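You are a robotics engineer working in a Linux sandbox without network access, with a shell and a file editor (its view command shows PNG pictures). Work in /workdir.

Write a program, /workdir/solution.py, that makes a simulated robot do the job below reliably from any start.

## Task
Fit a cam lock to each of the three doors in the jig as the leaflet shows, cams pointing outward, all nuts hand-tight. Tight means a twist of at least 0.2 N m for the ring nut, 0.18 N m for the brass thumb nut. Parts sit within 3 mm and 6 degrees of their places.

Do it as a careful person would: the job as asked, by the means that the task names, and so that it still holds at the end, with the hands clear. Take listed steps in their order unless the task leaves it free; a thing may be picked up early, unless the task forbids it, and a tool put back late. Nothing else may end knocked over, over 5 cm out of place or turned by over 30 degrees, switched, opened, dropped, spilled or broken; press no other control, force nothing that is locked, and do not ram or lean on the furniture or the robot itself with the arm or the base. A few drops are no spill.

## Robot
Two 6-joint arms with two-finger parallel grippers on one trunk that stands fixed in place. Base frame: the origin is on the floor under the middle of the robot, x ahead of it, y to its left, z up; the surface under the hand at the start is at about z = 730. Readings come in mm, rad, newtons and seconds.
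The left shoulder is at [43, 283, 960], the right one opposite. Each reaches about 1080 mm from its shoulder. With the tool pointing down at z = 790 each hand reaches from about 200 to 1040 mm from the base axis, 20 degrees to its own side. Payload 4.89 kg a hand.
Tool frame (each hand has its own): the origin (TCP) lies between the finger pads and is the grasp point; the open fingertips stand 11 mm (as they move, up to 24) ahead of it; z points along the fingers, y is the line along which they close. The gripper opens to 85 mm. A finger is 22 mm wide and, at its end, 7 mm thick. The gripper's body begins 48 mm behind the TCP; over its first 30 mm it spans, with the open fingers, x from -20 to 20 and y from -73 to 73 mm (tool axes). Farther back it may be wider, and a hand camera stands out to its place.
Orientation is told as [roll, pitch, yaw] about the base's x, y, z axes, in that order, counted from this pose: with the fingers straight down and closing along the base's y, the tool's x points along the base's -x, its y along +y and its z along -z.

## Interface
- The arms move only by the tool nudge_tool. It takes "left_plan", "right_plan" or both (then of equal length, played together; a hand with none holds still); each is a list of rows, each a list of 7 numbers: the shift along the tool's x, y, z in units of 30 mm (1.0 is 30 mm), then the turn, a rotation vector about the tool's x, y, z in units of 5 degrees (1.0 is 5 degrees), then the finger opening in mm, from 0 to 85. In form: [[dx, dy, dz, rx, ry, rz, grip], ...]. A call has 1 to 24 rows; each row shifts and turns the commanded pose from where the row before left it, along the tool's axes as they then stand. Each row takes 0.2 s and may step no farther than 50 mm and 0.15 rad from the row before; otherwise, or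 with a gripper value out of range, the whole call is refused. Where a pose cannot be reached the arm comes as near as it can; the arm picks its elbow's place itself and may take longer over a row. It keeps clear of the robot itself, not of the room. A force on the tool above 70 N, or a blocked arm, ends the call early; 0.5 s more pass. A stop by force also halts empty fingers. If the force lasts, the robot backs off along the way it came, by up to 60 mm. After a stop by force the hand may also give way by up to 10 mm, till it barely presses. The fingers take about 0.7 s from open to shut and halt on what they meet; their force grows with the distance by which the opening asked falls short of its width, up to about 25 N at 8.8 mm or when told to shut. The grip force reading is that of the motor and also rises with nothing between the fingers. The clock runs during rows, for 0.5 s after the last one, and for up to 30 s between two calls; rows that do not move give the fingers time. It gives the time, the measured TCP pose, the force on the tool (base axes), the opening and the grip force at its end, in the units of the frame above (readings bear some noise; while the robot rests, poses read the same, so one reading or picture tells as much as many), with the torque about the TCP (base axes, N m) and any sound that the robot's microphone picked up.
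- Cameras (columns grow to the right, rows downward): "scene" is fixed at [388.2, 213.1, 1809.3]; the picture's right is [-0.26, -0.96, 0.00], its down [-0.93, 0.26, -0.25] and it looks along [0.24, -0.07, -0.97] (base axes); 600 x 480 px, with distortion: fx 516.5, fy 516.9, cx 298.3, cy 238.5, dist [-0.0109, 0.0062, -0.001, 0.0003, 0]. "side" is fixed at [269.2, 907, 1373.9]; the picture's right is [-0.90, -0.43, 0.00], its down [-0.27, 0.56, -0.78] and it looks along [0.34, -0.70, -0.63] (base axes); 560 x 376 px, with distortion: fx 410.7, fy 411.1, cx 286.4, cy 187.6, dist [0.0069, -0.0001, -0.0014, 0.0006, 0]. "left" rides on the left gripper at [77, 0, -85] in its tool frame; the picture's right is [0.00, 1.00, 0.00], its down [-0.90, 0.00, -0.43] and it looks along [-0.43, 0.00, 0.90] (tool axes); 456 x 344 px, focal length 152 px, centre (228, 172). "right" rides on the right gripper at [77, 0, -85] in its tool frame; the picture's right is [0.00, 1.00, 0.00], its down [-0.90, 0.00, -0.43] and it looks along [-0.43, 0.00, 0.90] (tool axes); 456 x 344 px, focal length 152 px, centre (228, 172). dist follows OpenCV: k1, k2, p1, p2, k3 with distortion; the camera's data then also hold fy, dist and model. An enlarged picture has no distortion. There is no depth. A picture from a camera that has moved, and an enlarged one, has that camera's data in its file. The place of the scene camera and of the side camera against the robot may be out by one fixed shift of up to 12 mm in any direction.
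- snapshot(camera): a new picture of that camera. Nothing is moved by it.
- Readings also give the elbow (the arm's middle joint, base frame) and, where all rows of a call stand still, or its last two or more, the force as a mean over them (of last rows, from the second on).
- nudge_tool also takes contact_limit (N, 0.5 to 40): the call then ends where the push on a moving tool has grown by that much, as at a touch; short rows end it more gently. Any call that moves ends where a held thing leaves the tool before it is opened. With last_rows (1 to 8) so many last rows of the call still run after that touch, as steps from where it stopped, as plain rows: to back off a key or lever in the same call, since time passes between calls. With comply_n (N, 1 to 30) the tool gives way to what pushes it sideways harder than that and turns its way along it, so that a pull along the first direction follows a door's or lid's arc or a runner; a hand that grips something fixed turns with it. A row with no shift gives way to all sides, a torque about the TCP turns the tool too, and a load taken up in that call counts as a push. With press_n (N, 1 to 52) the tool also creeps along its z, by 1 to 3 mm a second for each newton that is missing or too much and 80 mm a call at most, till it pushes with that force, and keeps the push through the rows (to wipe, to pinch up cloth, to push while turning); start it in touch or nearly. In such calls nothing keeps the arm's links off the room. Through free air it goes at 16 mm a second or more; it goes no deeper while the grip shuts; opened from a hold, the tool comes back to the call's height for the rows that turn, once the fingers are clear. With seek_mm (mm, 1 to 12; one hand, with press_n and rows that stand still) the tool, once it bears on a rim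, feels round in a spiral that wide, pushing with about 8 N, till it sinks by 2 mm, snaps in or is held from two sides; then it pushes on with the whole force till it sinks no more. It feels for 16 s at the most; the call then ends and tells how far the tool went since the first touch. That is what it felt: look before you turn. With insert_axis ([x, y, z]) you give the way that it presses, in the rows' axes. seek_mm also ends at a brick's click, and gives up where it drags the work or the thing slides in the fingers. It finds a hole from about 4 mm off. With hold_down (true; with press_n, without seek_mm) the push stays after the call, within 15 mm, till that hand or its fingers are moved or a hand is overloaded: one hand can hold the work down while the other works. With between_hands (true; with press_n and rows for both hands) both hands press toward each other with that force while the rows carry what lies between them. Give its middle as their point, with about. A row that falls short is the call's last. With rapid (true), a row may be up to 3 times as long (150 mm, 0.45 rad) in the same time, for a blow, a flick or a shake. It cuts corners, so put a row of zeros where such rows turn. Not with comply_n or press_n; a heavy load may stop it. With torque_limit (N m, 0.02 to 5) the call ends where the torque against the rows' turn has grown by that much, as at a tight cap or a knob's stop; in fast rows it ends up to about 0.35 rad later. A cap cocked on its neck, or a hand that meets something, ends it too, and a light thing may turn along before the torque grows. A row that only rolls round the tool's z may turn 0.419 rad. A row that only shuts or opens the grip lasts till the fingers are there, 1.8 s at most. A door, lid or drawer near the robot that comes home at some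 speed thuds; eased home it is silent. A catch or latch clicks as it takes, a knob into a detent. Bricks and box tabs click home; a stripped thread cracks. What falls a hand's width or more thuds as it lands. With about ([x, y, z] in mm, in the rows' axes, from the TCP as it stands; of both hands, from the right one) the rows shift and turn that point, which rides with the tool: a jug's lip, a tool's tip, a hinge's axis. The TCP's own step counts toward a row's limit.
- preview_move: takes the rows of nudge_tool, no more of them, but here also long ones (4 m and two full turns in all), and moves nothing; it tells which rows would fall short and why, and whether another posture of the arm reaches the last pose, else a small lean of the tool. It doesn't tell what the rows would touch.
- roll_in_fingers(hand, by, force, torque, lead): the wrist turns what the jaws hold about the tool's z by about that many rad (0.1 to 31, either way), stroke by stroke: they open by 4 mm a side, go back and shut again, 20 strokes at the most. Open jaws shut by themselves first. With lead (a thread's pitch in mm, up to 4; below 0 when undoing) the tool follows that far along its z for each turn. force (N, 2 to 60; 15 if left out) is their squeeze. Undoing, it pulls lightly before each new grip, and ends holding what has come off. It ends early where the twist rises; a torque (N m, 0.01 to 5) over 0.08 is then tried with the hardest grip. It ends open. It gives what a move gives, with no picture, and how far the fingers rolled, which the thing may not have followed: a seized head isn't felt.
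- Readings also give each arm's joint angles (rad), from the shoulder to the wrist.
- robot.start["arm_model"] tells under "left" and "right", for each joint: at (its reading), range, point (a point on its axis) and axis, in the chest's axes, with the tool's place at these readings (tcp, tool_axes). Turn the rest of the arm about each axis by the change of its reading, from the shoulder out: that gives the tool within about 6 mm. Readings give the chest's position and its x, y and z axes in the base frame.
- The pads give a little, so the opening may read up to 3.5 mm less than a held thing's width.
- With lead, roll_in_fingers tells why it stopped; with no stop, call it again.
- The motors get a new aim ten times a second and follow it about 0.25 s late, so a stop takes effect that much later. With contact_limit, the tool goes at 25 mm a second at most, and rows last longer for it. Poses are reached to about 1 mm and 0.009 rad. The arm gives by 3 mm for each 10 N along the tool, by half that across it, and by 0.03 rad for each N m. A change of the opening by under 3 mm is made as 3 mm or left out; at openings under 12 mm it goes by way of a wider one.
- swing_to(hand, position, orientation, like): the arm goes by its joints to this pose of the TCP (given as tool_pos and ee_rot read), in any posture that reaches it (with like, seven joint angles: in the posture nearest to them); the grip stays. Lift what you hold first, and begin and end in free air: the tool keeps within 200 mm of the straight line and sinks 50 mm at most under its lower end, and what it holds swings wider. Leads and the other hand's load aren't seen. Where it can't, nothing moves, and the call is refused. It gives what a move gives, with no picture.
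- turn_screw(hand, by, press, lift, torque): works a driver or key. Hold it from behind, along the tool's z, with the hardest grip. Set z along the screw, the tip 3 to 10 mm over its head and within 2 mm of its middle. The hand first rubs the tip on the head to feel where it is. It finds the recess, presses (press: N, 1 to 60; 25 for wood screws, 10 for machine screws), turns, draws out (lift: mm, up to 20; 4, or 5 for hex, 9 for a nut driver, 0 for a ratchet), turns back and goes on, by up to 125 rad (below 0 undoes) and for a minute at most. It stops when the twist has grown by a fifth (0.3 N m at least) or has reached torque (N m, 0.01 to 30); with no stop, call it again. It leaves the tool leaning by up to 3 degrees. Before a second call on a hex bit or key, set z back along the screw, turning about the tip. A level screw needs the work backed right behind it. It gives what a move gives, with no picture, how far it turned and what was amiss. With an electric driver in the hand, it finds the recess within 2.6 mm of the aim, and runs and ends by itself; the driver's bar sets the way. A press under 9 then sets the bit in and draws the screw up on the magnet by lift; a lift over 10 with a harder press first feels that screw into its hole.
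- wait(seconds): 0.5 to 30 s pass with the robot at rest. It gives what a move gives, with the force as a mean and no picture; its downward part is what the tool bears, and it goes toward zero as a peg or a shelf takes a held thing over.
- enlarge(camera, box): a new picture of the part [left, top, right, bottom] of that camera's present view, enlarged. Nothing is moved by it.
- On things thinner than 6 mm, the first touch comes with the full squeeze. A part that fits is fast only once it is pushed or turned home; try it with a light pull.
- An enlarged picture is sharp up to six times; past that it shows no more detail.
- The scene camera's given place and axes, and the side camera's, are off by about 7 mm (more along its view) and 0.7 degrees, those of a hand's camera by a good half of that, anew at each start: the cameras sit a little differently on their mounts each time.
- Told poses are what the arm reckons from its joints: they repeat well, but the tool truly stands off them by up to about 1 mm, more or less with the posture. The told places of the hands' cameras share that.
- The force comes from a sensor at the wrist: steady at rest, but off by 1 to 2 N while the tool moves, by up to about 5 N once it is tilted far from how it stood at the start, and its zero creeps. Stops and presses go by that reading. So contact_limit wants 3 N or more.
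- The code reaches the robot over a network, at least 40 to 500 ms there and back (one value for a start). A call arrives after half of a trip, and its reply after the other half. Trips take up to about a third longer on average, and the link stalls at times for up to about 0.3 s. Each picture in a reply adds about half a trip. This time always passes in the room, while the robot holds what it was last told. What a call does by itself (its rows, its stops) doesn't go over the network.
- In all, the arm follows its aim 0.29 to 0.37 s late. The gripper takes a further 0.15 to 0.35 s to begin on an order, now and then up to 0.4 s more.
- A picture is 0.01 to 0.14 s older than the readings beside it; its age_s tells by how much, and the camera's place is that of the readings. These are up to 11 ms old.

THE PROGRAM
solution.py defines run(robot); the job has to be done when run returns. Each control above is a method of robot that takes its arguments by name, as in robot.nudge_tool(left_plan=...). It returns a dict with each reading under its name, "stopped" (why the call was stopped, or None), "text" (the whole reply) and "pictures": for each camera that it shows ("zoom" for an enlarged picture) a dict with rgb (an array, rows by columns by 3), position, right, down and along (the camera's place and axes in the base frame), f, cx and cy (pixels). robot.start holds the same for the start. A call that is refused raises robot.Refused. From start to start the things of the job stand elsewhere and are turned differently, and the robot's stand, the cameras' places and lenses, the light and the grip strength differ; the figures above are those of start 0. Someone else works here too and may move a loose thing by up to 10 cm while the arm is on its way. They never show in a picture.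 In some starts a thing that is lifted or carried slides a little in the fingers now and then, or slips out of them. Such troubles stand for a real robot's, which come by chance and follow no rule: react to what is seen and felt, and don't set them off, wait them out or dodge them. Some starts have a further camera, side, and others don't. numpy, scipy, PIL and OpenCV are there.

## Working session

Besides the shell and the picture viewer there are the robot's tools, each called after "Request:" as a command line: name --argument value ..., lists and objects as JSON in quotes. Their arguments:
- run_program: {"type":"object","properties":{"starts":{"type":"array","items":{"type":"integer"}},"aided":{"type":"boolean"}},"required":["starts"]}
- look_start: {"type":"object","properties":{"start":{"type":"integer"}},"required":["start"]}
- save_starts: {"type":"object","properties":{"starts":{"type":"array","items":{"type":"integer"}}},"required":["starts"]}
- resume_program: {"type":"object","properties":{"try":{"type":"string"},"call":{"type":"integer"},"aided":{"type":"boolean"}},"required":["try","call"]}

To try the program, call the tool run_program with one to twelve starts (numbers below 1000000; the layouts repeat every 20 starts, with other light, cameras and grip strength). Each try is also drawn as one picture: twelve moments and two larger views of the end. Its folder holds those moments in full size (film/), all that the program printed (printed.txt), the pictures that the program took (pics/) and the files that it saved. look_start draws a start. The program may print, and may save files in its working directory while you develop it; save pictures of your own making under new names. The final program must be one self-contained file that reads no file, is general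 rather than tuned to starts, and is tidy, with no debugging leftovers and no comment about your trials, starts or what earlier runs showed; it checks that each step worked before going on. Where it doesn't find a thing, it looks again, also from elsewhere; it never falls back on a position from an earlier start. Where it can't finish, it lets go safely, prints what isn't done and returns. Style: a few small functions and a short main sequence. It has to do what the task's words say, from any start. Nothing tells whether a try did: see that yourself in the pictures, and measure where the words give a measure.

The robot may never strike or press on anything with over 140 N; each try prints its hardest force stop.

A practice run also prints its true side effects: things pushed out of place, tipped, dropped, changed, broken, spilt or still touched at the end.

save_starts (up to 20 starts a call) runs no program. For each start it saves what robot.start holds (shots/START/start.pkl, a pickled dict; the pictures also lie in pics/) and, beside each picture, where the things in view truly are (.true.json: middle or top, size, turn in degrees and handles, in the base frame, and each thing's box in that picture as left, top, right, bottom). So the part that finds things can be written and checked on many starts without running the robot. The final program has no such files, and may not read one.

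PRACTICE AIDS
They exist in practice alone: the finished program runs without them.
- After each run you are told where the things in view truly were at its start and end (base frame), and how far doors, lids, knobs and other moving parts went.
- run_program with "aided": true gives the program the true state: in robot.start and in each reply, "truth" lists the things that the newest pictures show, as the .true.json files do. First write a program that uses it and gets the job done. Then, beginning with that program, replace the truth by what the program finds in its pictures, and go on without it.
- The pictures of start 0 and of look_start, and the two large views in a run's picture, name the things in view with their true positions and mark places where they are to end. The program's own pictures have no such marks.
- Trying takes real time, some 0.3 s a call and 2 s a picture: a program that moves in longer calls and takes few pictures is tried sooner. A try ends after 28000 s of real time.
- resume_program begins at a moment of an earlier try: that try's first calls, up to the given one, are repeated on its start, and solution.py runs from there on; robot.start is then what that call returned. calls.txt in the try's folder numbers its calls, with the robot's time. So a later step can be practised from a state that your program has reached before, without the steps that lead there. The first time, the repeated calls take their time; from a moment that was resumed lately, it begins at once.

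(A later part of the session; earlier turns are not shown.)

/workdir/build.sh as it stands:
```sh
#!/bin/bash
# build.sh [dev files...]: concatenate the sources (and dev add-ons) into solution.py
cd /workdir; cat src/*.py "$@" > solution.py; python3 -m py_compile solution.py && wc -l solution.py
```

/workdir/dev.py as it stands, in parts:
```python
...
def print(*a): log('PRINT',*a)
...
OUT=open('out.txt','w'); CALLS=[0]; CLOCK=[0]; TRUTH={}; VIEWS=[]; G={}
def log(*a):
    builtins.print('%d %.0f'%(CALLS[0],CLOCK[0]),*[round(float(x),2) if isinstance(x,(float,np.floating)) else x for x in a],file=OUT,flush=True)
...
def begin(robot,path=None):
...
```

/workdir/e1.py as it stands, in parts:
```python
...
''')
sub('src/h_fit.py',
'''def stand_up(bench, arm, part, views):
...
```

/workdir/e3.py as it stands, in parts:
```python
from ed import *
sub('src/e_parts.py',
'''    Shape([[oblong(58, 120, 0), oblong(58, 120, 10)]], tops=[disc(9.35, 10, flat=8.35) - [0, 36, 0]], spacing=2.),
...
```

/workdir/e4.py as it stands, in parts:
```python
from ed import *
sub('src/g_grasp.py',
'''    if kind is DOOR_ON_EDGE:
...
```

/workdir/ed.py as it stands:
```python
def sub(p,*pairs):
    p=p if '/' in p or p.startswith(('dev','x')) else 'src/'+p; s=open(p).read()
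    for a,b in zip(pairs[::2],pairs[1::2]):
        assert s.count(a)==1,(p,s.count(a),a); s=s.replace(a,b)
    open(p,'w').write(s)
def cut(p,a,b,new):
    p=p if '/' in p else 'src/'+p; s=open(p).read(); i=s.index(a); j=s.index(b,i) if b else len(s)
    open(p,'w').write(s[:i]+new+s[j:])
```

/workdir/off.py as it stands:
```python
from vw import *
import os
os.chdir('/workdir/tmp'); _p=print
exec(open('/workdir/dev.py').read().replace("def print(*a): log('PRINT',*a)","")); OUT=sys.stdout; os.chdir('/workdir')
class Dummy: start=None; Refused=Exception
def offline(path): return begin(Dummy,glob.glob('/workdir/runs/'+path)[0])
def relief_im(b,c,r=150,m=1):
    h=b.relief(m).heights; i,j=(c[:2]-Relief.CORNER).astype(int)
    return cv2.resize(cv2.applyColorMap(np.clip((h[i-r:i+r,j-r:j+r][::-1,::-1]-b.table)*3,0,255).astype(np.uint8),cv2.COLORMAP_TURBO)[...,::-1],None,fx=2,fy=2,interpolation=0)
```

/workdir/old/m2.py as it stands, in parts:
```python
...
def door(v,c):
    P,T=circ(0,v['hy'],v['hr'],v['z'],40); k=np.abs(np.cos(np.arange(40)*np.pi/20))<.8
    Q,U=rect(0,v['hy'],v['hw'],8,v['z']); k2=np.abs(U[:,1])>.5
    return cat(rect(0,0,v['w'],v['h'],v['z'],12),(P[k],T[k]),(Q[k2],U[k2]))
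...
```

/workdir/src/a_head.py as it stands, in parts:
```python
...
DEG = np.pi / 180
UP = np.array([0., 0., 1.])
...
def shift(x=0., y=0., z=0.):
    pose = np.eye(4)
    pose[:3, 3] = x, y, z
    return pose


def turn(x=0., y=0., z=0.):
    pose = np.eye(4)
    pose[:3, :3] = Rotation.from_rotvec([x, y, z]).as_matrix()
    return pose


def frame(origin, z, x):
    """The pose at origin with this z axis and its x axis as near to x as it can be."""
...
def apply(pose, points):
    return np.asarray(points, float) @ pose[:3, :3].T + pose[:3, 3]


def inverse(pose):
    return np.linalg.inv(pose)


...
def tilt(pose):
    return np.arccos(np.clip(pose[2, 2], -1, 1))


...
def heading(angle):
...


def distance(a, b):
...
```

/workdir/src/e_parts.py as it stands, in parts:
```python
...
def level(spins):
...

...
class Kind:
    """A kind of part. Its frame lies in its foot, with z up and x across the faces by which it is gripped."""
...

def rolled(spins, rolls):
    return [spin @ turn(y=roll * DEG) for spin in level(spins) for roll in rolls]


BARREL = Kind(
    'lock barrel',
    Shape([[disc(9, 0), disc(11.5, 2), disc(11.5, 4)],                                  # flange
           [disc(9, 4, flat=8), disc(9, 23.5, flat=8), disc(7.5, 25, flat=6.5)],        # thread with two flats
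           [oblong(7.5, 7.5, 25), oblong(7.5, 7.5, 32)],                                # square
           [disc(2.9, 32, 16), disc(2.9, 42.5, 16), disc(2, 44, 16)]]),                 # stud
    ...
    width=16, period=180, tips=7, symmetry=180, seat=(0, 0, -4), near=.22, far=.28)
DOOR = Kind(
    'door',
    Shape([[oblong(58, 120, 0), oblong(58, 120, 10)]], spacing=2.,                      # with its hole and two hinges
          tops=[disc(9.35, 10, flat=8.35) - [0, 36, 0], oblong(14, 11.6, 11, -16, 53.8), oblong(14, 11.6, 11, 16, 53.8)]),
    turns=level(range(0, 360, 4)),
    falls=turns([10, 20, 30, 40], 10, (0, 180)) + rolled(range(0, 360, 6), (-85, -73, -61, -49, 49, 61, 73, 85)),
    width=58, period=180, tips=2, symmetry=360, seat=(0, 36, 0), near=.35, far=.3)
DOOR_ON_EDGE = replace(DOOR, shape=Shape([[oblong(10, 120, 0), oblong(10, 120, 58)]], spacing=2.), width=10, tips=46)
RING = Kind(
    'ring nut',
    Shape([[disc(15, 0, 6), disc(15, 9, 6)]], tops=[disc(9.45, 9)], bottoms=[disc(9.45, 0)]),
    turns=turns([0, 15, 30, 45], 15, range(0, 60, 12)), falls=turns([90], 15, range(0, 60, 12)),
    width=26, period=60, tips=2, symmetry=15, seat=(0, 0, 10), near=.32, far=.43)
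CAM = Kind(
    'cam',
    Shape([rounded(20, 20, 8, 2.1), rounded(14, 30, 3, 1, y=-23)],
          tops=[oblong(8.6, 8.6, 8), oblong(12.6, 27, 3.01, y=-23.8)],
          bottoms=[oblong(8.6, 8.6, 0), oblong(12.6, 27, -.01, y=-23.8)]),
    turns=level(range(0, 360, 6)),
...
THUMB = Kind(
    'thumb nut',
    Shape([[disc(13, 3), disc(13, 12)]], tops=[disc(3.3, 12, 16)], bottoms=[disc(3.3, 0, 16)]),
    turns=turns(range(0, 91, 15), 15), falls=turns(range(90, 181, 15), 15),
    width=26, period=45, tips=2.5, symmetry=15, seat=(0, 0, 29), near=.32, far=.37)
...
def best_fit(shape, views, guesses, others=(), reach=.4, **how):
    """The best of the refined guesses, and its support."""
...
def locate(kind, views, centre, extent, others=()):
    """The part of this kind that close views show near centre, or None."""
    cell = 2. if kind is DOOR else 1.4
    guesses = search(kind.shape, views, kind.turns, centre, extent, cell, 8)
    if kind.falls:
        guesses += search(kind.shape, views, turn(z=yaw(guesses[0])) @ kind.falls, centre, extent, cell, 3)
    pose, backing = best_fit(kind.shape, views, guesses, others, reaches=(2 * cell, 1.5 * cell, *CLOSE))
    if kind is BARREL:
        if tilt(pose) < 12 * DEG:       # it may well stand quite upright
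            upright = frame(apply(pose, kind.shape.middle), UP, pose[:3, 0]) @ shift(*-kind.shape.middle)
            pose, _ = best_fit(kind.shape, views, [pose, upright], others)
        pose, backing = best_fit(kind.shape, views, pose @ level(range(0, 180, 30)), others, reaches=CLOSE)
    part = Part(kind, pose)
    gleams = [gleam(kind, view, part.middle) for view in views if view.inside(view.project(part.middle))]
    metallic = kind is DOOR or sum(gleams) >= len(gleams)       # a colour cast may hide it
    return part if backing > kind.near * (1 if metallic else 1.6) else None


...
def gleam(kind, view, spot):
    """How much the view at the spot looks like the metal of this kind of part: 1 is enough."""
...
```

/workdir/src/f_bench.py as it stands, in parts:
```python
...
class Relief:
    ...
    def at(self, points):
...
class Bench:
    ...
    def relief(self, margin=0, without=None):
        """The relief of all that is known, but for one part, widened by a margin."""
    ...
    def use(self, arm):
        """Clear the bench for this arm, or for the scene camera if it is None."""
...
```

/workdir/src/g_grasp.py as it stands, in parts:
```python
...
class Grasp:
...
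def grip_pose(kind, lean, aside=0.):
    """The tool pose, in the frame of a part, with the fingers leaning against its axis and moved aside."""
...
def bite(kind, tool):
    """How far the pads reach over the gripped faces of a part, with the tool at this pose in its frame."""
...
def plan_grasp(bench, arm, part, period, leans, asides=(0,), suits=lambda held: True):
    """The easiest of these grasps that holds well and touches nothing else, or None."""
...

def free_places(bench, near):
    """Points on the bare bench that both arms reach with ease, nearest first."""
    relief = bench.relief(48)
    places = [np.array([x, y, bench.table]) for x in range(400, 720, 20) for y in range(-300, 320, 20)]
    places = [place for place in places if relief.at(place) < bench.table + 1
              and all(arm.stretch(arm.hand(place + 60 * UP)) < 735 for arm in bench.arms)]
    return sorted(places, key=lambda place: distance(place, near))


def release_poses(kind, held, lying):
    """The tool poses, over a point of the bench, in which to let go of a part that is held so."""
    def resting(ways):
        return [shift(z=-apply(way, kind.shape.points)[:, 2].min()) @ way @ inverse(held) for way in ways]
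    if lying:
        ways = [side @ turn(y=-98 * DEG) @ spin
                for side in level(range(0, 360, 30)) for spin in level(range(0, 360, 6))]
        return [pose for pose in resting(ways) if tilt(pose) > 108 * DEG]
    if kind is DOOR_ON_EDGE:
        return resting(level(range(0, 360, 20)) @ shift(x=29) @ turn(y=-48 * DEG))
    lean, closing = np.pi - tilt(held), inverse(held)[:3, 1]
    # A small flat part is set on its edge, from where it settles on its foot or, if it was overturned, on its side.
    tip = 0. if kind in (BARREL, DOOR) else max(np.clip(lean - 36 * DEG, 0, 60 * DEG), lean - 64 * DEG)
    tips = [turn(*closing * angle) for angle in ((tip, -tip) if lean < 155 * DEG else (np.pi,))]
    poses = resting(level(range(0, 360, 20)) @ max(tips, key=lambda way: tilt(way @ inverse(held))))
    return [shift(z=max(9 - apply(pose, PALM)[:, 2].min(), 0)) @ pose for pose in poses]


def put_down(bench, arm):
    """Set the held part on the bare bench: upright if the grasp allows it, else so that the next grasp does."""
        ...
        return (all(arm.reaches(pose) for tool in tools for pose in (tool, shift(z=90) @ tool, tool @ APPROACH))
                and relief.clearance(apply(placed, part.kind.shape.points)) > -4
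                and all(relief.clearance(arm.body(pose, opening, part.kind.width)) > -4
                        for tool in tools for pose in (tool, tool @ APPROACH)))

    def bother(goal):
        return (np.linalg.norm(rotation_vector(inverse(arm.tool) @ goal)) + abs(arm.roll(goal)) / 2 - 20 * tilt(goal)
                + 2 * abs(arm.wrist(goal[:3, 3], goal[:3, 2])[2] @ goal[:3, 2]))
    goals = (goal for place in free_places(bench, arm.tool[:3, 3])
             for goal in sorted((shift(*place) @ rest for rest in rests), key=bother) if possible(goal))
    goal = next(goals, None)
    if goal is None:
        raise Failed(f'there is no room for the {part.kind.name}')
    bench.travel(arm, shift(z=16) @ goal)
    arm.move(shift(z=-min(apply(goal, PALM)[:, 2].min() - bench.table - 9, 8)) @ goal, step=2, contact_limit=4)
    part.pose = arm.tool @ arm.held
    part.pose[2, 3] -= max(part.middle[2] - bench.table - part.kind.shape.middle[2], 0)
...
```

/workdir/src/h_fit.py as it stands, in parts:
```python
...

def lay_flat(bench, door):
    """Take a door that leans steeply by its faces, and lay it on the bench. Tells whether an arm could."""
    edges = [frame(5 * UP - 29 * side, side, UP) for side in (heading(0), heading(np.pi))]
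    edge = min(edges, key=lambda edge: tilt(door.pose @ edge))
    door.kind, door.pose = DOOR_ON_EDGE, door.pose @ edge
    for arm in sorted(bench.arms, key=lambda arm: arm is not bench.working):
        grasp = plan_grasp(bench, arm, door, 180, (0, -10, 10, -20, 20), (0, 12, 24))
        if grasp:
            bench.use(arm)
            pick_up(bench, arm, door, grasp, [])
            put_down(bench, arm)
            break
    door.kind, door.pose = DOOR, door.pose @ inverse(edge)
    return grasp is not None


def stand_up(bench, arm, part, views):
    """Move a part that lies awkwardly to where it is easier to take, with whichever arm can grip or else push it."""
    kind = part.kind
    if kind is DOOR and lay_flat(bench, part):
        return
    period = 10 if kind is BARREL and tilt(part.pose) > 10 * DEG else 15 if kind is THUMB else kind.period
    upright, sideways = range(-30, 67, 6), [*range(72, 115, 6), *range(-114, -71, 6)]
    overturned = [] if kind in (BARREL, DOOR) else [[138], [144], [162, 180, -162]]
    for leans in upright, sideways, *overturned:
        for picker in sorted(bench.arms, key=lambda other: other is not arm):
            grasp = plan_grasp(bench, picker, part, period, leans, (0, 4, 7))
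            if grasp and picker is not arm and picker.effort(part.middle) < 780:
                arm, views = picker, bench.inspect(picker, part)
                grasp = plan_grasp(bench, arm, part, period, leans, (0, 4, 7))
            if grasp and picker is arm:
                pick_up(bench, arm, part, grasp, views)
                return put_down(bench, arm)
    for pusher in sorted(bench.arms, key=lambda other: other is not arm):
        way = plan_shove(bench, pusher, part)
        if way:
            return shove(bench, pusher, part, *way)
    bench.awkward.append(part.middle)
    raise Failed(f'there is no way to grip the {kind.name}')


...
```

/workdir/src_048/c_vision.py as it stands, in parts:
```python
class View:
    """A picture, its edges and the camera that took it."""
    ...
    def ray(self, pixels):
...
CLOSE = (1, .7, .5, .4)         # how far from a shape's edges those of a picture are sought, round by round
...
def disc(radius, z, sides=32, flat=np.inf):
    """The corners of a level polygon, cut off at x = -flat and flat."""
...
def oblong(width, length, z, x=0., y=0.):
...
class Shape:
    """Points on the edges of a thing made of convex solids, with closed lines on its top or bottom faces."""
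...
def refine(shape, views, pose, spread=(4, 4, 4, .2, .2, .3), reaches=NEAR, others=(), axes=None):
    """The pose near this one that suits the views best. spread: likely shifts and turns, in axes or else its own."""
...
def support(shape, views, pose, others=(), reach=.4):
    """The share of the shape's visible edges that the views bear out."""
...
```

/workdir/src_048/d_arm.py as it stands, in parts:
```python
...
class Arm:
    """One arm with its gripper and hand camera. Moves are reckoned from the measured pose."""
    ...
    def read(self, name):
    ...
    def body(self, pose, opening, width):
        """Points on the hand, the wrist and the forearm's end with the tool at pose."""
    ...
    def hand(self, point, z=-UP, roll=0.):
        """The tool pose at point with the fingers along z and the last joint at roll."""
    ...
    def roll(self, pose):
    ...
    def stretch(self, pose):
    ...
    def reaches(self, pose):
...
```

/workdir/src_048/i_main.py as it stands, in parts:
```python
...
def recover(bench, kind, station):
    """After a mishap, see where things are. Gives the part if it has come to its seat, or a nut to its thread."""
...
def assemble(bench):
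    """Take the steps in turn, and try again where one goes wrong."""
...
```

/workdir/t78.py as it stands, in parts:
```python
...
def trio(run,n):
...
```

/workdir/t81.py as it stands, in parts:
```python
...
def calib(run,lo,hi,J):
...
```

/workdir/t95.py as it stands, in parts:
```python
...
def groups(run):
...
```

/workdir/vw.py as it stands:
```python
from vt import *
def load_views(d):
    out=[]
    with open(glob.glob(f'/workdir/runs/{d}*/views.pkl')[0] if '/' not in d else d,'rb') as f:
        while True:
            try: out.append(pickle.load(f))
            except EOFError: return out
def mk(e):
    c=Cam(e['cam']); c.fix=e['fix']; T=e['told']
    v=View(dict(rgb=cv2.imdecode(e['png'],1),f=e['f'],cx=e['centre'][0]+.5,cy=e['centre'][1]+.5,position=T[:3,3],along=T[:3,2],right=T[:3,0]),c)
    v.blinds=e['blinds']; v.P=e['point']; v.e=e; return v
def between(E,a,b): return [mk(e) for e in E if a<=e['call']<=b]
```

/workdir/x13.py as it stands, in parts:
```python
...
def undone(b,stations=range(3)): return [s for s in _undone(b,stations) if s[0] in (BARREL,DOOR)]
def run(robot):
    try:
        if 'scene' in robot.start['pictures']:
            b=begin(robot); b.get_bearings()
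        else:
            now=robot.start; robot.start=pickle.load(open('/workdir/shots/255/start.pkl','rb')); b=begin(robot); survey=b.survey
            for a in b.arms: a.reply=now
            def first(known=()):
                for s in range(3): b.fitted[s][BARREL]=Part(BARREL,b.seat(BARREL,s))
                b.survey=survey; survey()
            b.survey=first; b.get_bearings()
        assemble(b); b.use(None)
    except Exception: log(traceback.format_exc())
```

View /workdir/tmp/m.png

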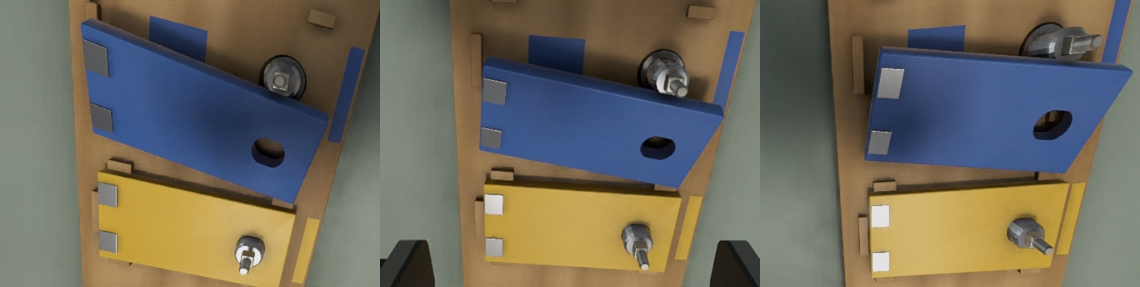

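```bash
cd /workdir && cat > e5.py <<'E'
from ed import *
sub('src/e_parts.py',
'''DOOR = Kind(
    'door',
    Shape([[oblong(58, 120, 0), oblong(58, 120, 10)]], spacing=2.,                      # with its hole and two hinges
          tops=[disc(9.35, 10, flat=8.35) - [0, 36, 0], oblong(14, 11.6, 11, -16, 53.8), oblong(14, 11.6, 11, 16, 53.8)]),
''','''HOLE = disc(9.35, 0, flat=8.35) - [0, 36, 0]
HINGES = [oblong(14, 11.6, 11, x, 53.8) for x in (-16, 16)]
DOOR = Kind(
    'door',
    Shape([[oblong(58, 120, 0), oblong(58, 120, 10)]], tops=[HOLE + 10 * UP, *HINGES], bottoms=[HOLE], spacing=2.),
''',
'''width=10, tips=46)
''','''width=10, tips=46)
DOOR_ON_END = replace(DOOR, shape=Shape([[oblong(58, 10, 0, y=5), oblong(58, 10, 120, y=5)]], spacing=2.), tips=75)
''',
'''    pose, backing = best_fit(kind.shape, views, guesses, others, reaches=(2 * cell, 1.5 * cell, *CLOSE))
    if kind is BARREL:
''','''    if kind is DOOR:        # a small error in its tilt puts its ends well off
        guesses += [refine(kind.shape, views, guess, reaches=(7, 6, 5, 4)) for guess in guesses]
    pose, backing = best_fit(kind.shape, views, guesses, others, reaches=(2 * cell, 1.5 * cell, *CLOSE))
    if kind is DOOR:        # a face without hinges is its back
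        pose = max(pose, pose @ shift(z=10) @ turn(y=np.pi),
                   key=lambda way: support(Shape([], tops=HINGES), views, way) or .65 * backing)
    if kind is BARREL:
''',
'''def rolled(spins, rolls):
''','''def rolled(spins, rolls):
    """Turns by these angles about the y axis, each with these headings (degrees)."""
''')
sub('src/g_grasp.py',
'''        return resting(level(range(0, 360, 20)) @ shift(x=29) @ turn(y=-48 * DEG))
''','''        return resting(level(range(0, 360, 20)) @ shift(x=29) @ turn(y=-48 * DEG))
    if kind is DOOR_ON_END:
        return resting(level(range(0, 360, 20)) @ shift(y=60) @ turn(x=14 * DEG))
''')
cut('src/h_fit.py','def lay_flat','def stand_up','''def lay_flat(bench, door):
    """Lay a door that leans steeply, or lies upside down, hinges up on the bench. Tells whether an arm could."""
    pose = door.pose
    holds = [(DOOR_ON_EDGE, frame(5 * UP - 29 * side, side, UP), (0, -10, 10, -20, 20), (0, 12, 24))
             for side in (heading(0), heading(np.pi))]
    if tilt(pose) > 120 * DEG:
        holds += [(DOOR_ON_END, frame(-60 * side, side, np.cross(UP, side)), (38, 42, 46), (0,))
                  for side in (heading(np.pi / 2), heading(-np.pi / 2))]
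    for arm in sorted(bench.arms, key=lambda other: other is not bench.working):
        for kind, foot, leans, asides in holds:
            door.kind, door.pose = kind, pose @ foot
            grasp = plan_grasp(bench, arm, door, 180, leans, asides)
            if grasp:
                bench.use(arm)
                pick_up(bench, arm, door, grasp, [])
                put_down(bench, arm)
                fallen = frame(door.pose[:3, 3], door.pose[:3, 2] * [1, 1, 0], door.pose[:3, 0])
                door.kind, door.pose = DOOR, fallen @ inverse(foot)
                return True
    door.kind, door.pose = DOOR, pose
    return False


''')
sub('src/h_fit.py',
'''    overturned = [] if kind in (BARREL, DOOR) else [[138], [144], [162, 180, -162]]
''','''    overturned = {BARREL: [], DOOR: [[162, 180, -162]]}.get(kind, [[138], [144], [162, 180, -162]])
    asides = (0, 7, 16, 28) if kind is DOOR else (0, 4, 7)
''','''            grasp = plan_grasp(bench, picker, part, period, leans, (0, 4, 7))
''','''            grasp = plan_grasp(bench, picker, part, period, leans, asides)
''','''                grasp = plan_grasp(bench, arm, part, period, leans, (0, 4, 7))
''','''                grasp = plan_grasp(bench, arm, part, period, leans, asides)
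''')
E
cat ed.py; python e5.py; grep -n -B2 -A3 "def stand_up" src/h_fit.py
cat > t97.py <<'E'
from off import *
import glob
# offline: flip plans for a door upside down at several places
for run,call in (('054_start246',None),('054_start255',None)):
    st=sorted(glob.glob(f'runs/{run}/state_*.pkl'),key=lambda f:int(f.split('_')[-1][:-4]))[3]
    b=offline(st[5:]); door=[p for p in b.loose if p.kind is DOOR][0]
    def pick_up(b,arm,part,grasp,v):
        tool=part.pose@grasp.tool; arm.reply=dict(arm.reply); arm.reply[arm.side+'_tool_pos']=tool[:3,3]; arm.reply[arm.side+'_ee_rot']=Rotation.from_matrix(tool[:3,:3]@np.diag([-1.,1,-1])).as_euler('xyz')
        arm.reply[arm.side+'_gripper_width']=part.kind.width; arm.grip=0; b.loose.remove(part); arm.part,arm.held=part,inverse(grasp.tool); _p('  grasp',arm.side,part.kind.width,'slant',180-tilt(tool)/DEG,'bite',bite(part.kind,grasp.tool))
    def mv(s,*goals,**k):
        t=goals[-1]; s.reply=dict(s.reply); s.reply[s.side+'_tool_pos']=t[:3,3]; s.reply[s.side+'_ee_rot']=Rotation.from_matrix(t[:3,:3]@np.diag([-1.,1,-1])).as_euler('xyz')
    Arm.move=mv; Arm.set_grip=lambda s,o:None; OUT=open('/dev/null','w')
    places=[shift(633,240,764)@turn(z=-27*DEG)] if '246' in run else [shift(660,110,765)@turn(z=-90*DEG)]
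    places+=[shift(*free_places(b,np.array([600,100,730]))[0]+10.5*UP)@turn(z=a*DEG) for a in (0,45,90)]
    for P in places:
        door.kind,door.pose=DOOR,P@turn(y=np.pi); _p(run,door.middle)
        try: r=lay_flat(b,door); _p('  ',r,door.middle,tilt(door.pose)/DEG,'release slant',180-tilt(b.working.tool)/DEG)
        except Failed as t: _p('  failed',t); b.loose.append(door)
E
OMP_NUM_THREADS=1 python t97.py
```

```text
def sub(p,*pairs):
    p=p if '/' in p or p.startswith(('dev','x')) else 'src/'+p; s=open(p).read()
    for a,b in zip(pairs[::2],pairs[1::2]):
        assert s.count(a)==1,(p,s.count(a),a); s=s.replace(a,b)
    open(p,'w').write(s)
def cut(p,a,b,new):
    p=p if '/' in p else 'src/'+p; s=open(p).read(); i=s.index(a); j=s.index(b,i) if b else len(s)
    open(p,'w').write(s[:i]+new+s[j:])
49-
50-
51:def stand_up(bench, arm, part, views):
52-    """Move a part that lies awkwardly to where it is easier to take, with whichever arm can grip or else push it."""
53-    kind = part.kind
54-    if kind is DOOR and lay_flat(bench, part):Traceback (most recent call last):
  File "/workdir/t97.py", line 16, in <module>
    door.kind,door.pose=DOOR,P@turn(y=np.pi); _p(run,door.middle)
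                                              ^^
NameError: name '_p' is not defined. Did you mean: 'np'?
```

```bash
cd /workdir && cat > t98.py <<'E'
from t95 import *
for run in sys.argv[1:]:
    out=[]
    for g in groups(run):
        if g[0]['call']>860: break
        views=[mk(e) for e in g]; t=time.time(); p=locate(DOOR,views,views[0].P-2*UP,(25,25,34))
        T=[t for e in g for t in (e['truth'] or []) if 'pigeon' in t['name']]; q=min(T,key=lambda t:distance(t['centre'],views[0].P)) if T else None
        if p: b=support(DOOR.shape,views,p.pose); out.append('%d t%.0f/%s %.2f r%.2f'%(g[0]['call'],tilt(p.pose)/DEG,q and q['tilt'],b,support(H,views,p.pose)/b))
        else: out.append('%d none'%g[0]['call'])
    print(run,'%.1fs'%(time.time()-t),'; '.join(out),flush=True)
E
(OMP_NUM_THREADS=1 python t98.py 031_start156 031_start157 031_start158 031_start159 031_start162 031_start164 031_start165 031_start167 031_start168 > tmp/a.txt &) ; OMP_NUM_THREADS=1 python t98.py 054_start246 054_start255; sleep 30; cat tmp/a.txt
```

```text
054_start246 2.6s 224 t0/0 0.67 r1.04; 242 t170/10 0.39 r0.00; 263 t10/10 0.69 r0.98; 283 none; 304 t180/180 0.73 r0.00; 320 t178/178 0.67 r0.00; 335 t179/179 0.63 r0.00; 363 t179/179 0.56 r0.00; 370 t0/0 0.67 r1.00; 387 none; 407 t12/12 0.71 r0.92; 423 t16/17 0.69 r0.99; 441 t0/0 0.63 r0.98; 457 none; 477 t29/29 0.59 r0.95; 491 none; 499 none; 518 t21/21 0.71 r0.86; 712 t1/0 0.70 r0.92; 737 t0/0 0.57 r1.00; 744 t0/0 0.71 r0.96; 764 t22/22 0.67 r0.98; 802 t22/22 0.68 r0.88; 810 t22/22 0.67 r0.87; 847 t22/22 0.67 r0.86; 855 t22/22 0.67 r0.90
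054_start255 2.7s 413 t0/0 0.72 r0.98; 433 t0/0 0.66 r1.01; 451 t1/0 0.64 r1.07; 471 none; 489 t3/3 0.64 r1.03; 515 t0/0 0.57 r1.18; 522 t0/0 0.72 r0.96; 541 none; 558 t4/3 0.64 r1.03; 571 t82/4 0.38 r0.00; 579 none; 596 t4/4 0.68 r0.99; 616 t176/4 0.39 r0.00; 633 t4/4 0.73 r0.90; 661 t0/0 0.58 r1.10; 668 t0/0 0.68 r1.01; 688 t3/3 0.62 r1.05; 704 t3/3 0.63 r1.02; 724 none; 740 t165/166 0.65 r0.00; 756 t172/172 0.64 r0.00; 770 none; 778 none; 797 t180/180 0.71 r0.00; 824 t179/179 0.58 r0.00
031_start156 2.6s 222 t0/0 0.69 r0.94; 248 t0/0 0.55 r1.19; 255 t1/0 0.73 r0.89; 282 t0/0 0.57 r1.03; 289 t0/0 0.69 r0.97; 313 t0/0 0.60 r1.07
031_start157 2.6s 342 t0/0 0.69 r0.97; 370 t0/0 0.60 r1.10; 377 t0/0 0.77 r0.89; 405 t1/0 0.57 r1.08; 412 t0/0 0.72 r0.95; 438 t0/0 0.56 r1.15
031_start158 2.5s 238 t0/0 0.62 r1.03; 264 t0/0 0.56 r1.10; 271 t1/0 0.66 r1.01; 295 t0/0 0.55 r1.10; 302 t1/0 0.62 r1.06; 327 t0/0 0.54 r1.20
031_start159 2.6s 297 t1/0 0.63 r1.01; 325 t1/0 0.51 r1.25; 332 t0/0 0.65 r1.04; 360 t0/0 0.57 r1.08; 367 t0/0 0.66 r0.95; 391 t0/0 0.59 r1.12
031_start162 2.6s 204 t0/0 0.65 r1.02; 232 t0/0 0.51 r1.32; 239 t0/0 0.68 r0.99; 263 t0/0 0.54 r1.19; 270 t0/0 0.68 r0.97; 295 t0/0 0.55 r1.21
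031_start164 1.9s 205 t0/0 0.68 r0.94; 233 t0/0 0.57 r1.13; 240 t0/0 0.74 r0.89; 268 t1/0 0.57 r1.01; 275 t0/0 0.67 r0.97; 303 t1/0 0.60 r1.05
031_start165 2.4s 168 t0/0 0.70 r0.96; 196 t1/0 0.59 r1.09; 203 t1/0 0.68 r1.04; 228 t0/0 0.59 r1.11; 235 t0/0 0.69 r1.03; 260 t0/0 0.58 r1.13
031_start167 2.3s 226 t0/0 0.72 r0.97; 250 t0/0 0.58 r1.12; 257 t0/0 0.72 r0.96; 285 t1/0 0.60 r1.07; 292 t0/0 0.73 r0.96; 319 t1/0 0.63 r1.06
031_start168 2.7s 205 t0/0 0.70 r0.96; 233 t1/0 0.52 r1.21; 240 t0/0 0.67 r1.04; 264 t0/0 0.57 r1.10; 271 t0/0 0.68 r0.95; 295 t0/0 0.60 r1.11
```

```bash
cd /workdir && cat > e6.py <<'E'
from ed import *
sub('src/e_parts.py',
'''    metallic = kind is DOOR or sum(gleams) >= len(gleams)       # a colour cast may hide it
    return part if backing > kind.near * (1 if metallic else 1.6) else None
''','''    usual = tilt(pose) < 35 * DEG if kind is DOOR else sum(gleams) >= len(gleams)
    return part if backing > kind.near * (1 if usual else 1.4) else None        # an odd pose or colour needs more proof
''')
E
python e6.py; sed -i 's/^import glob/import glob,builtins; _p=builtins.print/' t97.py; sed -i 's/^from off import \*/exec(open("off.py").read())/' t97.py
cat > t99.py <<'E'
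from t81 import *
import sys
run='048_start248'; J=shift(555,195,750)@turn(z=-155*DEG)
cams=[calib(run,8,33,J)[0],calib(run,39,64,J)[0]]
def test(n,kinds):
    best=[]
    for kind in kinds:
        r=[]
        for cam in cams[:1] if pic(run,trio(run,n)[1])['position'][1]<100 else cams[1:]:
            views=[View(pic(run,i),cam) for i in trio(run,n)]
            A=np.zeros((3,3)); B=np.zeros(3)
            for v in views:
                d=v.ray(np.array(v.rgb.shape[1::-1])/2); M=np.eye(3)-np.outer(d,d); A+=M; B+=M@v.pose[:3,3]
            c=np.linalg.solve(A,B); near=kind.near; kind.near=0; p=locate(kind,views,c,(21,21,16)); kind.near=near
            best.append('%s %.2f g%.1f'%(kind.name[:4],support(kind.shape,views,p.pose)/near,np.mean([gleam(kind,v,p.middle) for v in views])))
    print(n,c.round(),best,flush=True)
for n in (110,117,124,130,137,144,151,157,250,256,263,269,276,282,290,297,305,311,324,847,940,947,955,962,969,996,1003,1029): test(n,(BARREL,RING,CAM,THUMB))
E
(OMP_NUM_THREADS=1 python t99.py > tmp/a.txt 2>&1 &); OMP_NUM_THREADS=1 python t97.py; sleep 100; cat tmp/a.txt
```

```text
054_start246 [633.  240.  758.5]
   False [633.  240.  758.5] 180.0 release slant 0.436351103731937
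054_start246 [600.    60.   734.38]
   False [600.    60.   734.38] 180.0 release slant 0.436351103731937
054_start246 [600.    60.   734.38]
   False [600.    60.   734.38] 180.0 release slant 0.436351103731937
054_start246 [600.    60.   734.38]
   False [600.    60.   734.38] 180.0 release slant 0.436351103731937
054_start255 [660.  110.  759.5]
   False [660.  110.  759.5] 180.0 release slant 0.18118513639848288
054_start255 [480.   100.   734.58]
   False [480.   100.   734.58] 180.0 release slant 0.18118513639848288
054_start255 [480.   100.   734.58]
   False [480.   100.   734.58] 180.0 release slant 0.18118513639848288
054_start255 [480.   100.   734.58]
   False [480.   100.   734.58] 180.0 release slant 0.18118513639848288
11 [-1.92 -2.89  0.03 -0.   -0.   -0.01 -0.17  0.25 -0.62  0.01] [555.26 194.84 749.38] 0.7664901708981787
11 [ 1.42  3.66 -1.48  0.    0.    0.    0.19  0.44 -0.25  0.01] [555.01 194.52 749.75] 0.7085920450038523
110 [612. 573. 762.] ['lock 0.69 g1.9', 'ring 0.51 g2.4', 'cam 0.78 g2.9', 'thum 1.07 g0.0']
117 [407. 204. 756.] ['lock 0.82 g0.1', 'ring 0.62 g1.2', 'cam 0.71 g2.5', 'thum 0.87 g0.0']
124 [614. 409. 762.] ['lock 0.68 g1.9', 'ring 0.66 g1.8', 'cam 0.76 g1.2', 'thum 0.85 g1.3']
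130 [612. 496. 765.] ['lock 0.69 g1.8', 'ring 0.46 g2.2', 'cam 0.78 g1.2', 'thum 1.00 g0.0']
137 [613. 526. 743.] ['lock 0.68 g3.4', 'ring 0.87 g3.2', 'cam 0.76 g2.7', 'thum 0.96 g0.0']
144 [520. 367. 743.] ['lock 0.86 g0.0', 'ring 0.64 g0.7', 'cam 0.63 g0.2', 'thum 0.73 g1.6']
151 [469.  75. 755.] ['lock 0.70 g0.0', 'ring 0.74 g0.6', 'cam 1.11 g1.6', 'thum 0.75 g0.2']
157 [644. 316. 755.] ['lock 0.68 g0.0', 'ring 0.70 g0.7', 'cam 0.82 g0.5', 'thum 0.90 g0.0']
250 [483. 382. 744.] ['lock 0.70 g3.3', 'ring 0.76 g3.3', 'cam 1.02 g0.5', 'thum 0.92 g0.4']
256 [621. 493. 744.] ['lock 0.59 g1.7', 'ring 0.74 g2.6', 'cam 0.69 g1.5', 'thum 1.03 g0.0']
263 [436.  77. 742.] ['lock 0.73 g0.0', 'ring 0.43 g0.3', 'cam 0.90 g2.4', 'thum 0.76 g0.0']
269 [611. 616. 742.] ['lock 0.76 g2.1', 'ring 0.71 g1.8', 'cam 0.82 g2.3', 'thum 1.15 g0.1']
276 [524. 616. 742.] ['lock 0.66 g0.0', 'ring 0.54 g0.6', 'cam 0.90 g2.7', 'thum 0.94 g0.0']
282 [481. 598. 743.] ['lock 0.68 g2.8', 'ring 0.48 g3.3', 'cam 0.92 g2.2', 'thum 0.82 g0.0']
290 [ 707. -223.  743.] ['lock 0.66 g3.3', 'ring 0.54 g3.0', 'cam 0.87 g2.5', 'thum 0.73 g0.0']
297 [520. 423. 761.] ['lock 0.71 g1.5', 'ring 0.82 g1.4', 'cam 0.67 g1.4', 'thum 0.91 g2.1']
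305 [ 636. -189.  752.] ['lock 0.80 g4.7', 'ring 0.91 g4.3', 'cam 1.71 g4.5', 'thum 1.00 g0.9']
311 [646. -71. 743.] ['lock 0.87 g4.6', 'ring 0.57 g4.2', 'cam 1.66 g4.4', 'thum 0.69 g0.8']
324 [708. -68. 759.] ['lock 2.50 g3.1', 'ring 0.52 g2.8', 'cam 0.76 g3.5', 'thum 0.65 g0.2']
847 [ 598. -230.  747.] ['lock 0.67 g0.9', 'ring 2.31 g0.6', 'cam 0.72 g1.9', 'thum 0.62 g0.0']
940 [761. 569. 748.] ['lock 0.35 g3.3', 'ring 0.23 g3.3', 'cam 0.28 g3.3', 'thum 0.23 g0.0']
947 [778. -54. 751.] ['lock 0.42 g3.3', 'ring 0.32 g3.3', 'cam 0.29 g3.3', 'thum 0.33 g0.0']
955 [621. 399. 759.] ['lock 0.49 g3.3', 'ring 0.52 g3.3', 'cam 0.91 g3.3', 'thum 0.90 g0.0']
962 [477. -64. 750.] ['lock 0.67 g2.8', 'ring 0.75 g2.9', 'cam 0.98 g2.7', 'thum 0.82 g0.0']
969 [585. 372. 760.] ['lock 0.54 g3.3', 'ring 0.53 g3.3', 'cam 0.72 g3.3', 'thum 1.00 g0.0']
```

```bash
cd /workdir && cat > t100.py <<'E'
exec(open("off.py").read())
import builtins; _p=builtins.print
st=sorted(glob.glob('runs/054_start255/state_*.pkl'),key=lambda f:int(f.split('_')[-1][:-4]))[3]
b=offline(st[5:]); door=[p for p in b.loose if p.kind is DOOR][0]; pose=shift(480,100,b.table+10.5)@turn(z=90*DEG)@turn(y=np.pi)
side=heading(np.pi/2); door.kind=DOOR_ON_END; door.pose=pose@frame(-60*side,side,np.cross(UP,side)); _p(door.pose,b.table)
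R=b.relief(1,without=door)
for arm in b.arms:
  for lean in (38,46):
    g=grip_pose(DOOR_ON_END,lean); tool=door.pose@g; _p(arm.side,lean,180-tilt(tool)/DEG,arm.reaches(tool),arm.roll(tool)/DEG,bite(DOOR_ON_END,g))
    for s in (0,3):
        P=arm.body(tool@shift(z=-s),70,58); c=P[:,2]-R.at(P); _p('   ',c.min(),apply(inverse(tool),P[c.argmin()]))
E
OMP_NUM_THREADS=1 python t100.py
```

```text
[[  0.     0.    -1.   540.  ]
 [  1.     0.     0.   100.  ]
 [  0.    -1.    -0.   740.08]
 [  0.     0.     0.     1.  ]] 729.5816179466376
right 38 52.0 True 42.178017135833876 6.832641212576618
    -20.329529600835258 [102. -22. -64.]
    -18.482545174858274 [102. -22. -67.]
right 46 44.0 True 44.4997275080613 6.681596666973981
    -2.463703488203464 [102. -22. -64.]
    -0.30568408718750106 [102. -22. -67.]
left 38 52.0 True -25.76017772478786 6.832641212576618
    -20.329529600835258 [102. -22. -64.]
    -18.482545174858274 [102. -22. -67.]
left 46 44.0 True -27.4493771195363 6.681596666973981
    -2.463703488203464 [102. -22. -64.]
    -0.30568408718750106 [102. -22. -67.]
```

```bash
cd /workdir && sed -i 's/(38, 42, 46), (0,))/(-38, -42, -46), (0,))/' src/h_fit.py && OMP_NUM_THREADS=1 python t97.py
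```

```text
054_start246 [633.  240.  758.5]Traceback (most recent call last):
  File "/workdir/t97.py", line 17, in <module>
    try: r=lay_flat(b,door); _p('  ',r,door.middle,tilt(door.pose)/DEG,'release slant',180-tilt(b.working.tool)/DEG)
           ~~~~~~~~^^^^^^^^
  File "<string>", line 1383, in lay_flat
  File "<string>", line 1185, in pick_up
  File "<string>", line 53, in g
  File "<string>", line 130, in look
  File "<string>", line 14, in __getattr__
AttributeError: type object 'Dummy' has no attribute 'enlarge'
```

```bash
cd /workdir && sed -i 's/^exec(open("off.py").read())/import sys,glob,pickle,cv2,os\nexec("".join(open(f).read() for f in sorted(glob.glob("src\/*.py"))))\nexec(open("off.py").read().replace("from vw import *",""))/' t97.py && OMP_NUM_THREADS=1 python t97.py
```

```text
054_start246 [633.  240.  758.5]
  grasp left 58 slant 44.0 bite 6.681596666973981
   True [600.    60.   726.88] 0.0 release slant 59.999999999999986
054_start246 [600.    60.   734.38]
  grasp left 58 slant 44.0 bite 6.681596666973981
   True [600.    20.   726.88] 0.0 release slant 59.999999999999986
054_start246 [600.    60.   734.38]
  grasp left 58 slant 44.0 bite 6.681596666973981
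   True [620.    40.   726.88] 0.0 release slant 59.999999999999986
054_start246 [600.    60.   734.38]
  grasp left 58 slant 44.0 bite 6.681596666973981
   True [560.    60.   726.88] 0.0 release slant 59.999999999999986
054_start255 [660.  110.  759.5]
   False [660.  110.  759.5] 180.0 release slant 0.18118513639848288
054_start255 [480.   100.   734.58]
   False [480.   100.   734.58] 180.0 release slant 0.18118513639848288
054_start255 [480.   100.   734.58]
  grasp right 58 slant 44.0 bite 6.681596666973981
   True [460.   120.   727.08] 0.0 release slant 59.999999999999986
054_start255 [480.   100.   734.58]
  grasp right 58 slant 44.0 bite 6.681596666973981
   True [440.   100.   727.08] 0.0 release slant 59.999999999999986
```

```bash
cd /workdir && cat > e7.py <<'E'
from ed import *
cut('src/g_grasp.py','def free_places','def release_poses','''def free_places(bench, near, room):
    """Points on the bare bench that both arms reach with ease: nearest first, but those without this room last."""
    relief, wider = bench.relief(48), bench.relief(room)
    places = [np.array([x, y, bench.table]) for x in range(400, 720, 20) for y in range(-300, 320, 20)]
    places = [place for place in places if relief.at(place) < bench.table + 1
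              and all(arm.stretch(arm.hand(place + 60 * UP)) < 735 for arm in bench.arms)]
    return sorted(places, key=lambda place: (wider.at(place) > bench.table + 1, distance(place, near)))


''')
sub('src/g_grasp.py','free_places(bench, arm.tool[:3, 3])','free_places(bench, arm.tool[:3, 3], int(part.kind.shape.radius) + 6)')
E
python e7.py; sed -i 's/free_places(b,np.array(\[600,100,730\]))/free_places(b,np.array([600,100,730]),72)/' t97.py; time OMP_NUM_THREADS=1 python t97.py | grep -v grasp; ls runs/054_start246/state_* runs/054_start255/state_*; sed -n 277,281p runs/054_start246/calls.txt
python - <<'E'
s=open('x13.py').read()
i=s.index('def run(robot)')
open('x14.py','w').write(s[:i]+'''def run(robot):
    try:
        now=robot.start; b=begin(robot,STATE)
        for a in b.arms: a.reply=now; a.part=None
        b.working=min(b.arms,key=lambda a:a.tool[2,3]); b.working.grip=85.
        DROPS.update(SKIP); recover(b,DOOR,0); assemble(b); b.use(None)
    except Exception: log(traceback.format_exc())
''')
E
```

```text
054_start246 [633.  240.  758.5]
   True [460.    60.   726.88] 0.0 release slant 59.999999999999986
054_start246 [460.    60.   734.38]
   True [460.    60.   726.88] 0.0 release slant 59.999999999999986
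054_start246 [460.    60.   734.38]
   True [460.    60.   726.88] 0.0 release slant 59.999999999999986
054_start246 [460.    60.   734.38]
   True [420.    60.   726.88] 0.0 release slant 59.999999999999986
054_start255 [660.  110.  759.5]
   False [660.  110.  759.5] 180.0 release slant 0.18118513639848288
054_start255 [460.   100.   734.58]
   True [460.   140.   727.08] 0.0 release slant 59.999999999999986
054_start255 [460.   100.   734.58]
   True [440.   120.   727.08] 0.0 release slant 59.999999999999986
054_start255 [460.   100.   734.58]
   True [420.   100.   727.08] 0.0 release slant 59.999999999999986
runs/054_start246/state_151.pkl
runs/054_start246/state_220.pkl
runs/054_start246/state_368.pkl
runs/054_start246/state_66.pkl
runs/054_start246/state_710.pkl
runs/054_start246/state_742.pkl
runs/054_start246/state_97.pkl
runs/054_start255/state_132.pkl
runs/054_start255/state_256.pkl
runs/054_start255/state_411.pkl
runs/054_start255/state_520.pkl
runs/054_start255/state_666.pkl
runs/054_start255/state_829.pkl
runs/054_start255/state_97.pkl
277 466.0 s nudge_tool
278 467.6 s wait
279 467.7 s snapshot
280 469.1 s nudge_tool
281 470.4 s nudge_tool
real	0m43.269s
user	0m42.878s
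sys	0m0.344s
```

```bash
cd /workdir && (echo "STATE='/workdir/runs/054_start246/state_220.pkl'; SKIP={0:2,1:0,2:0}"; cat x14.py) > x14r.py && ./build.sh dev.py x14r.py
```

```text
1825 solution.py
```

Request:
resume_program --try "054_start246" --call 279 --aided true

```text
start 246: the program ran to its end; ended at 1107 s after 404 calls; force stops 0; side effects: none; picture: runs/055_start246/film.png
truly, at the start (base frame, mm): door jig middle [565.0, 201.0, 742.0], turned 166.0 degrees; lock barrel middle [508.0, -62.0, 760.0], turned 113.0 degrees; red pigeonhole door middle [622.0, 498.0, 752.0], turned -81.0 degrees; lock cam middle [646.0, -68.0, 749.0], turned -90.0 degrees; lock barrel middle [528.0, 13.0, 739.0], turned 176.0 degrees; yellow pigeonhole door middle [636.0, 411.0, 752.0], turned -81.0 degrees; lock cam middle [646.0, -130.0, 749.0], turned -90.0 degrees; lock barrel middle [768.0, -178.0, 738.0], turned -5.0 degrees; blue pigeonhole door middle [607.0, 584.0, 752.0], turned -81.0 degrees; lock cam middle [646.0, -192.0, 749.0], turned -90.0 degrees; ring nut middle [577.0, -68.0, 742.0], turned -90.0 degrees; brass thumb nut middle [504.0, -14.0, 736.0], turned 52.0 degrees; ring nut middle [577.0, -130.0, 742.0], turned -90.0 degrees; brass thumb nut middle [520.0, -116.0, 744.0], turned 84.0 degrees; ring nut middle [675.0, -228.0, 742.0], turned -89.0 degrees; brass thumb nut middle [582.0, -236.0, 741.0], turned -103.0 degrees
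truly, at the end (base frame, mm): door jig middle [565.0, 201.0, 742.0], turned 166.0 degrees; lock barrel middle [670.0, 212.0, 768.0], turned 163.0 degrees; red pigeonhole door middle [661.0, 177.0, 756.0], turned 166.0 degrees; lock cam middle [646.0, -68.0, 749.0], turned -90.0 degrees; lock barrel middle [574.0, 237.0, 768.0], turned -14.0 degrees; yellow pigeonhole door middle [565.0, 202.0, 756.0], turned 166.0 degrees; lock cam middle [646.0, -130.0, 749.0], turned -90.0 degrees; lock barrel middle [478.0, 261.0, 768.0], turned -14.0 degrees; blue pigeonhole door middle [469.0, 225.0, 756.0], turned 166.0 degrees; lock cam middle [646.0, -192.0, 749.0], turned -90.0 degrees; ring nut middle [577.0, -68.0, 742.0], turned -90.0 degrees; brass thumb nut middle [504.0, -14.0, 736.0], turned 52.0 degrees; ring nut middle [577.0, -130.0, 742.0], turned -90.0 degrees; brass thumb nut middle [520.0, -116.0, 744.0], turned 83.0 degrees; ring nut middle [675.0, -228.0, 742.0], turned -90.0 degrees; brass thumb nut middle [582.0, -236.0, 741.0], turned -103.0 degrees
```

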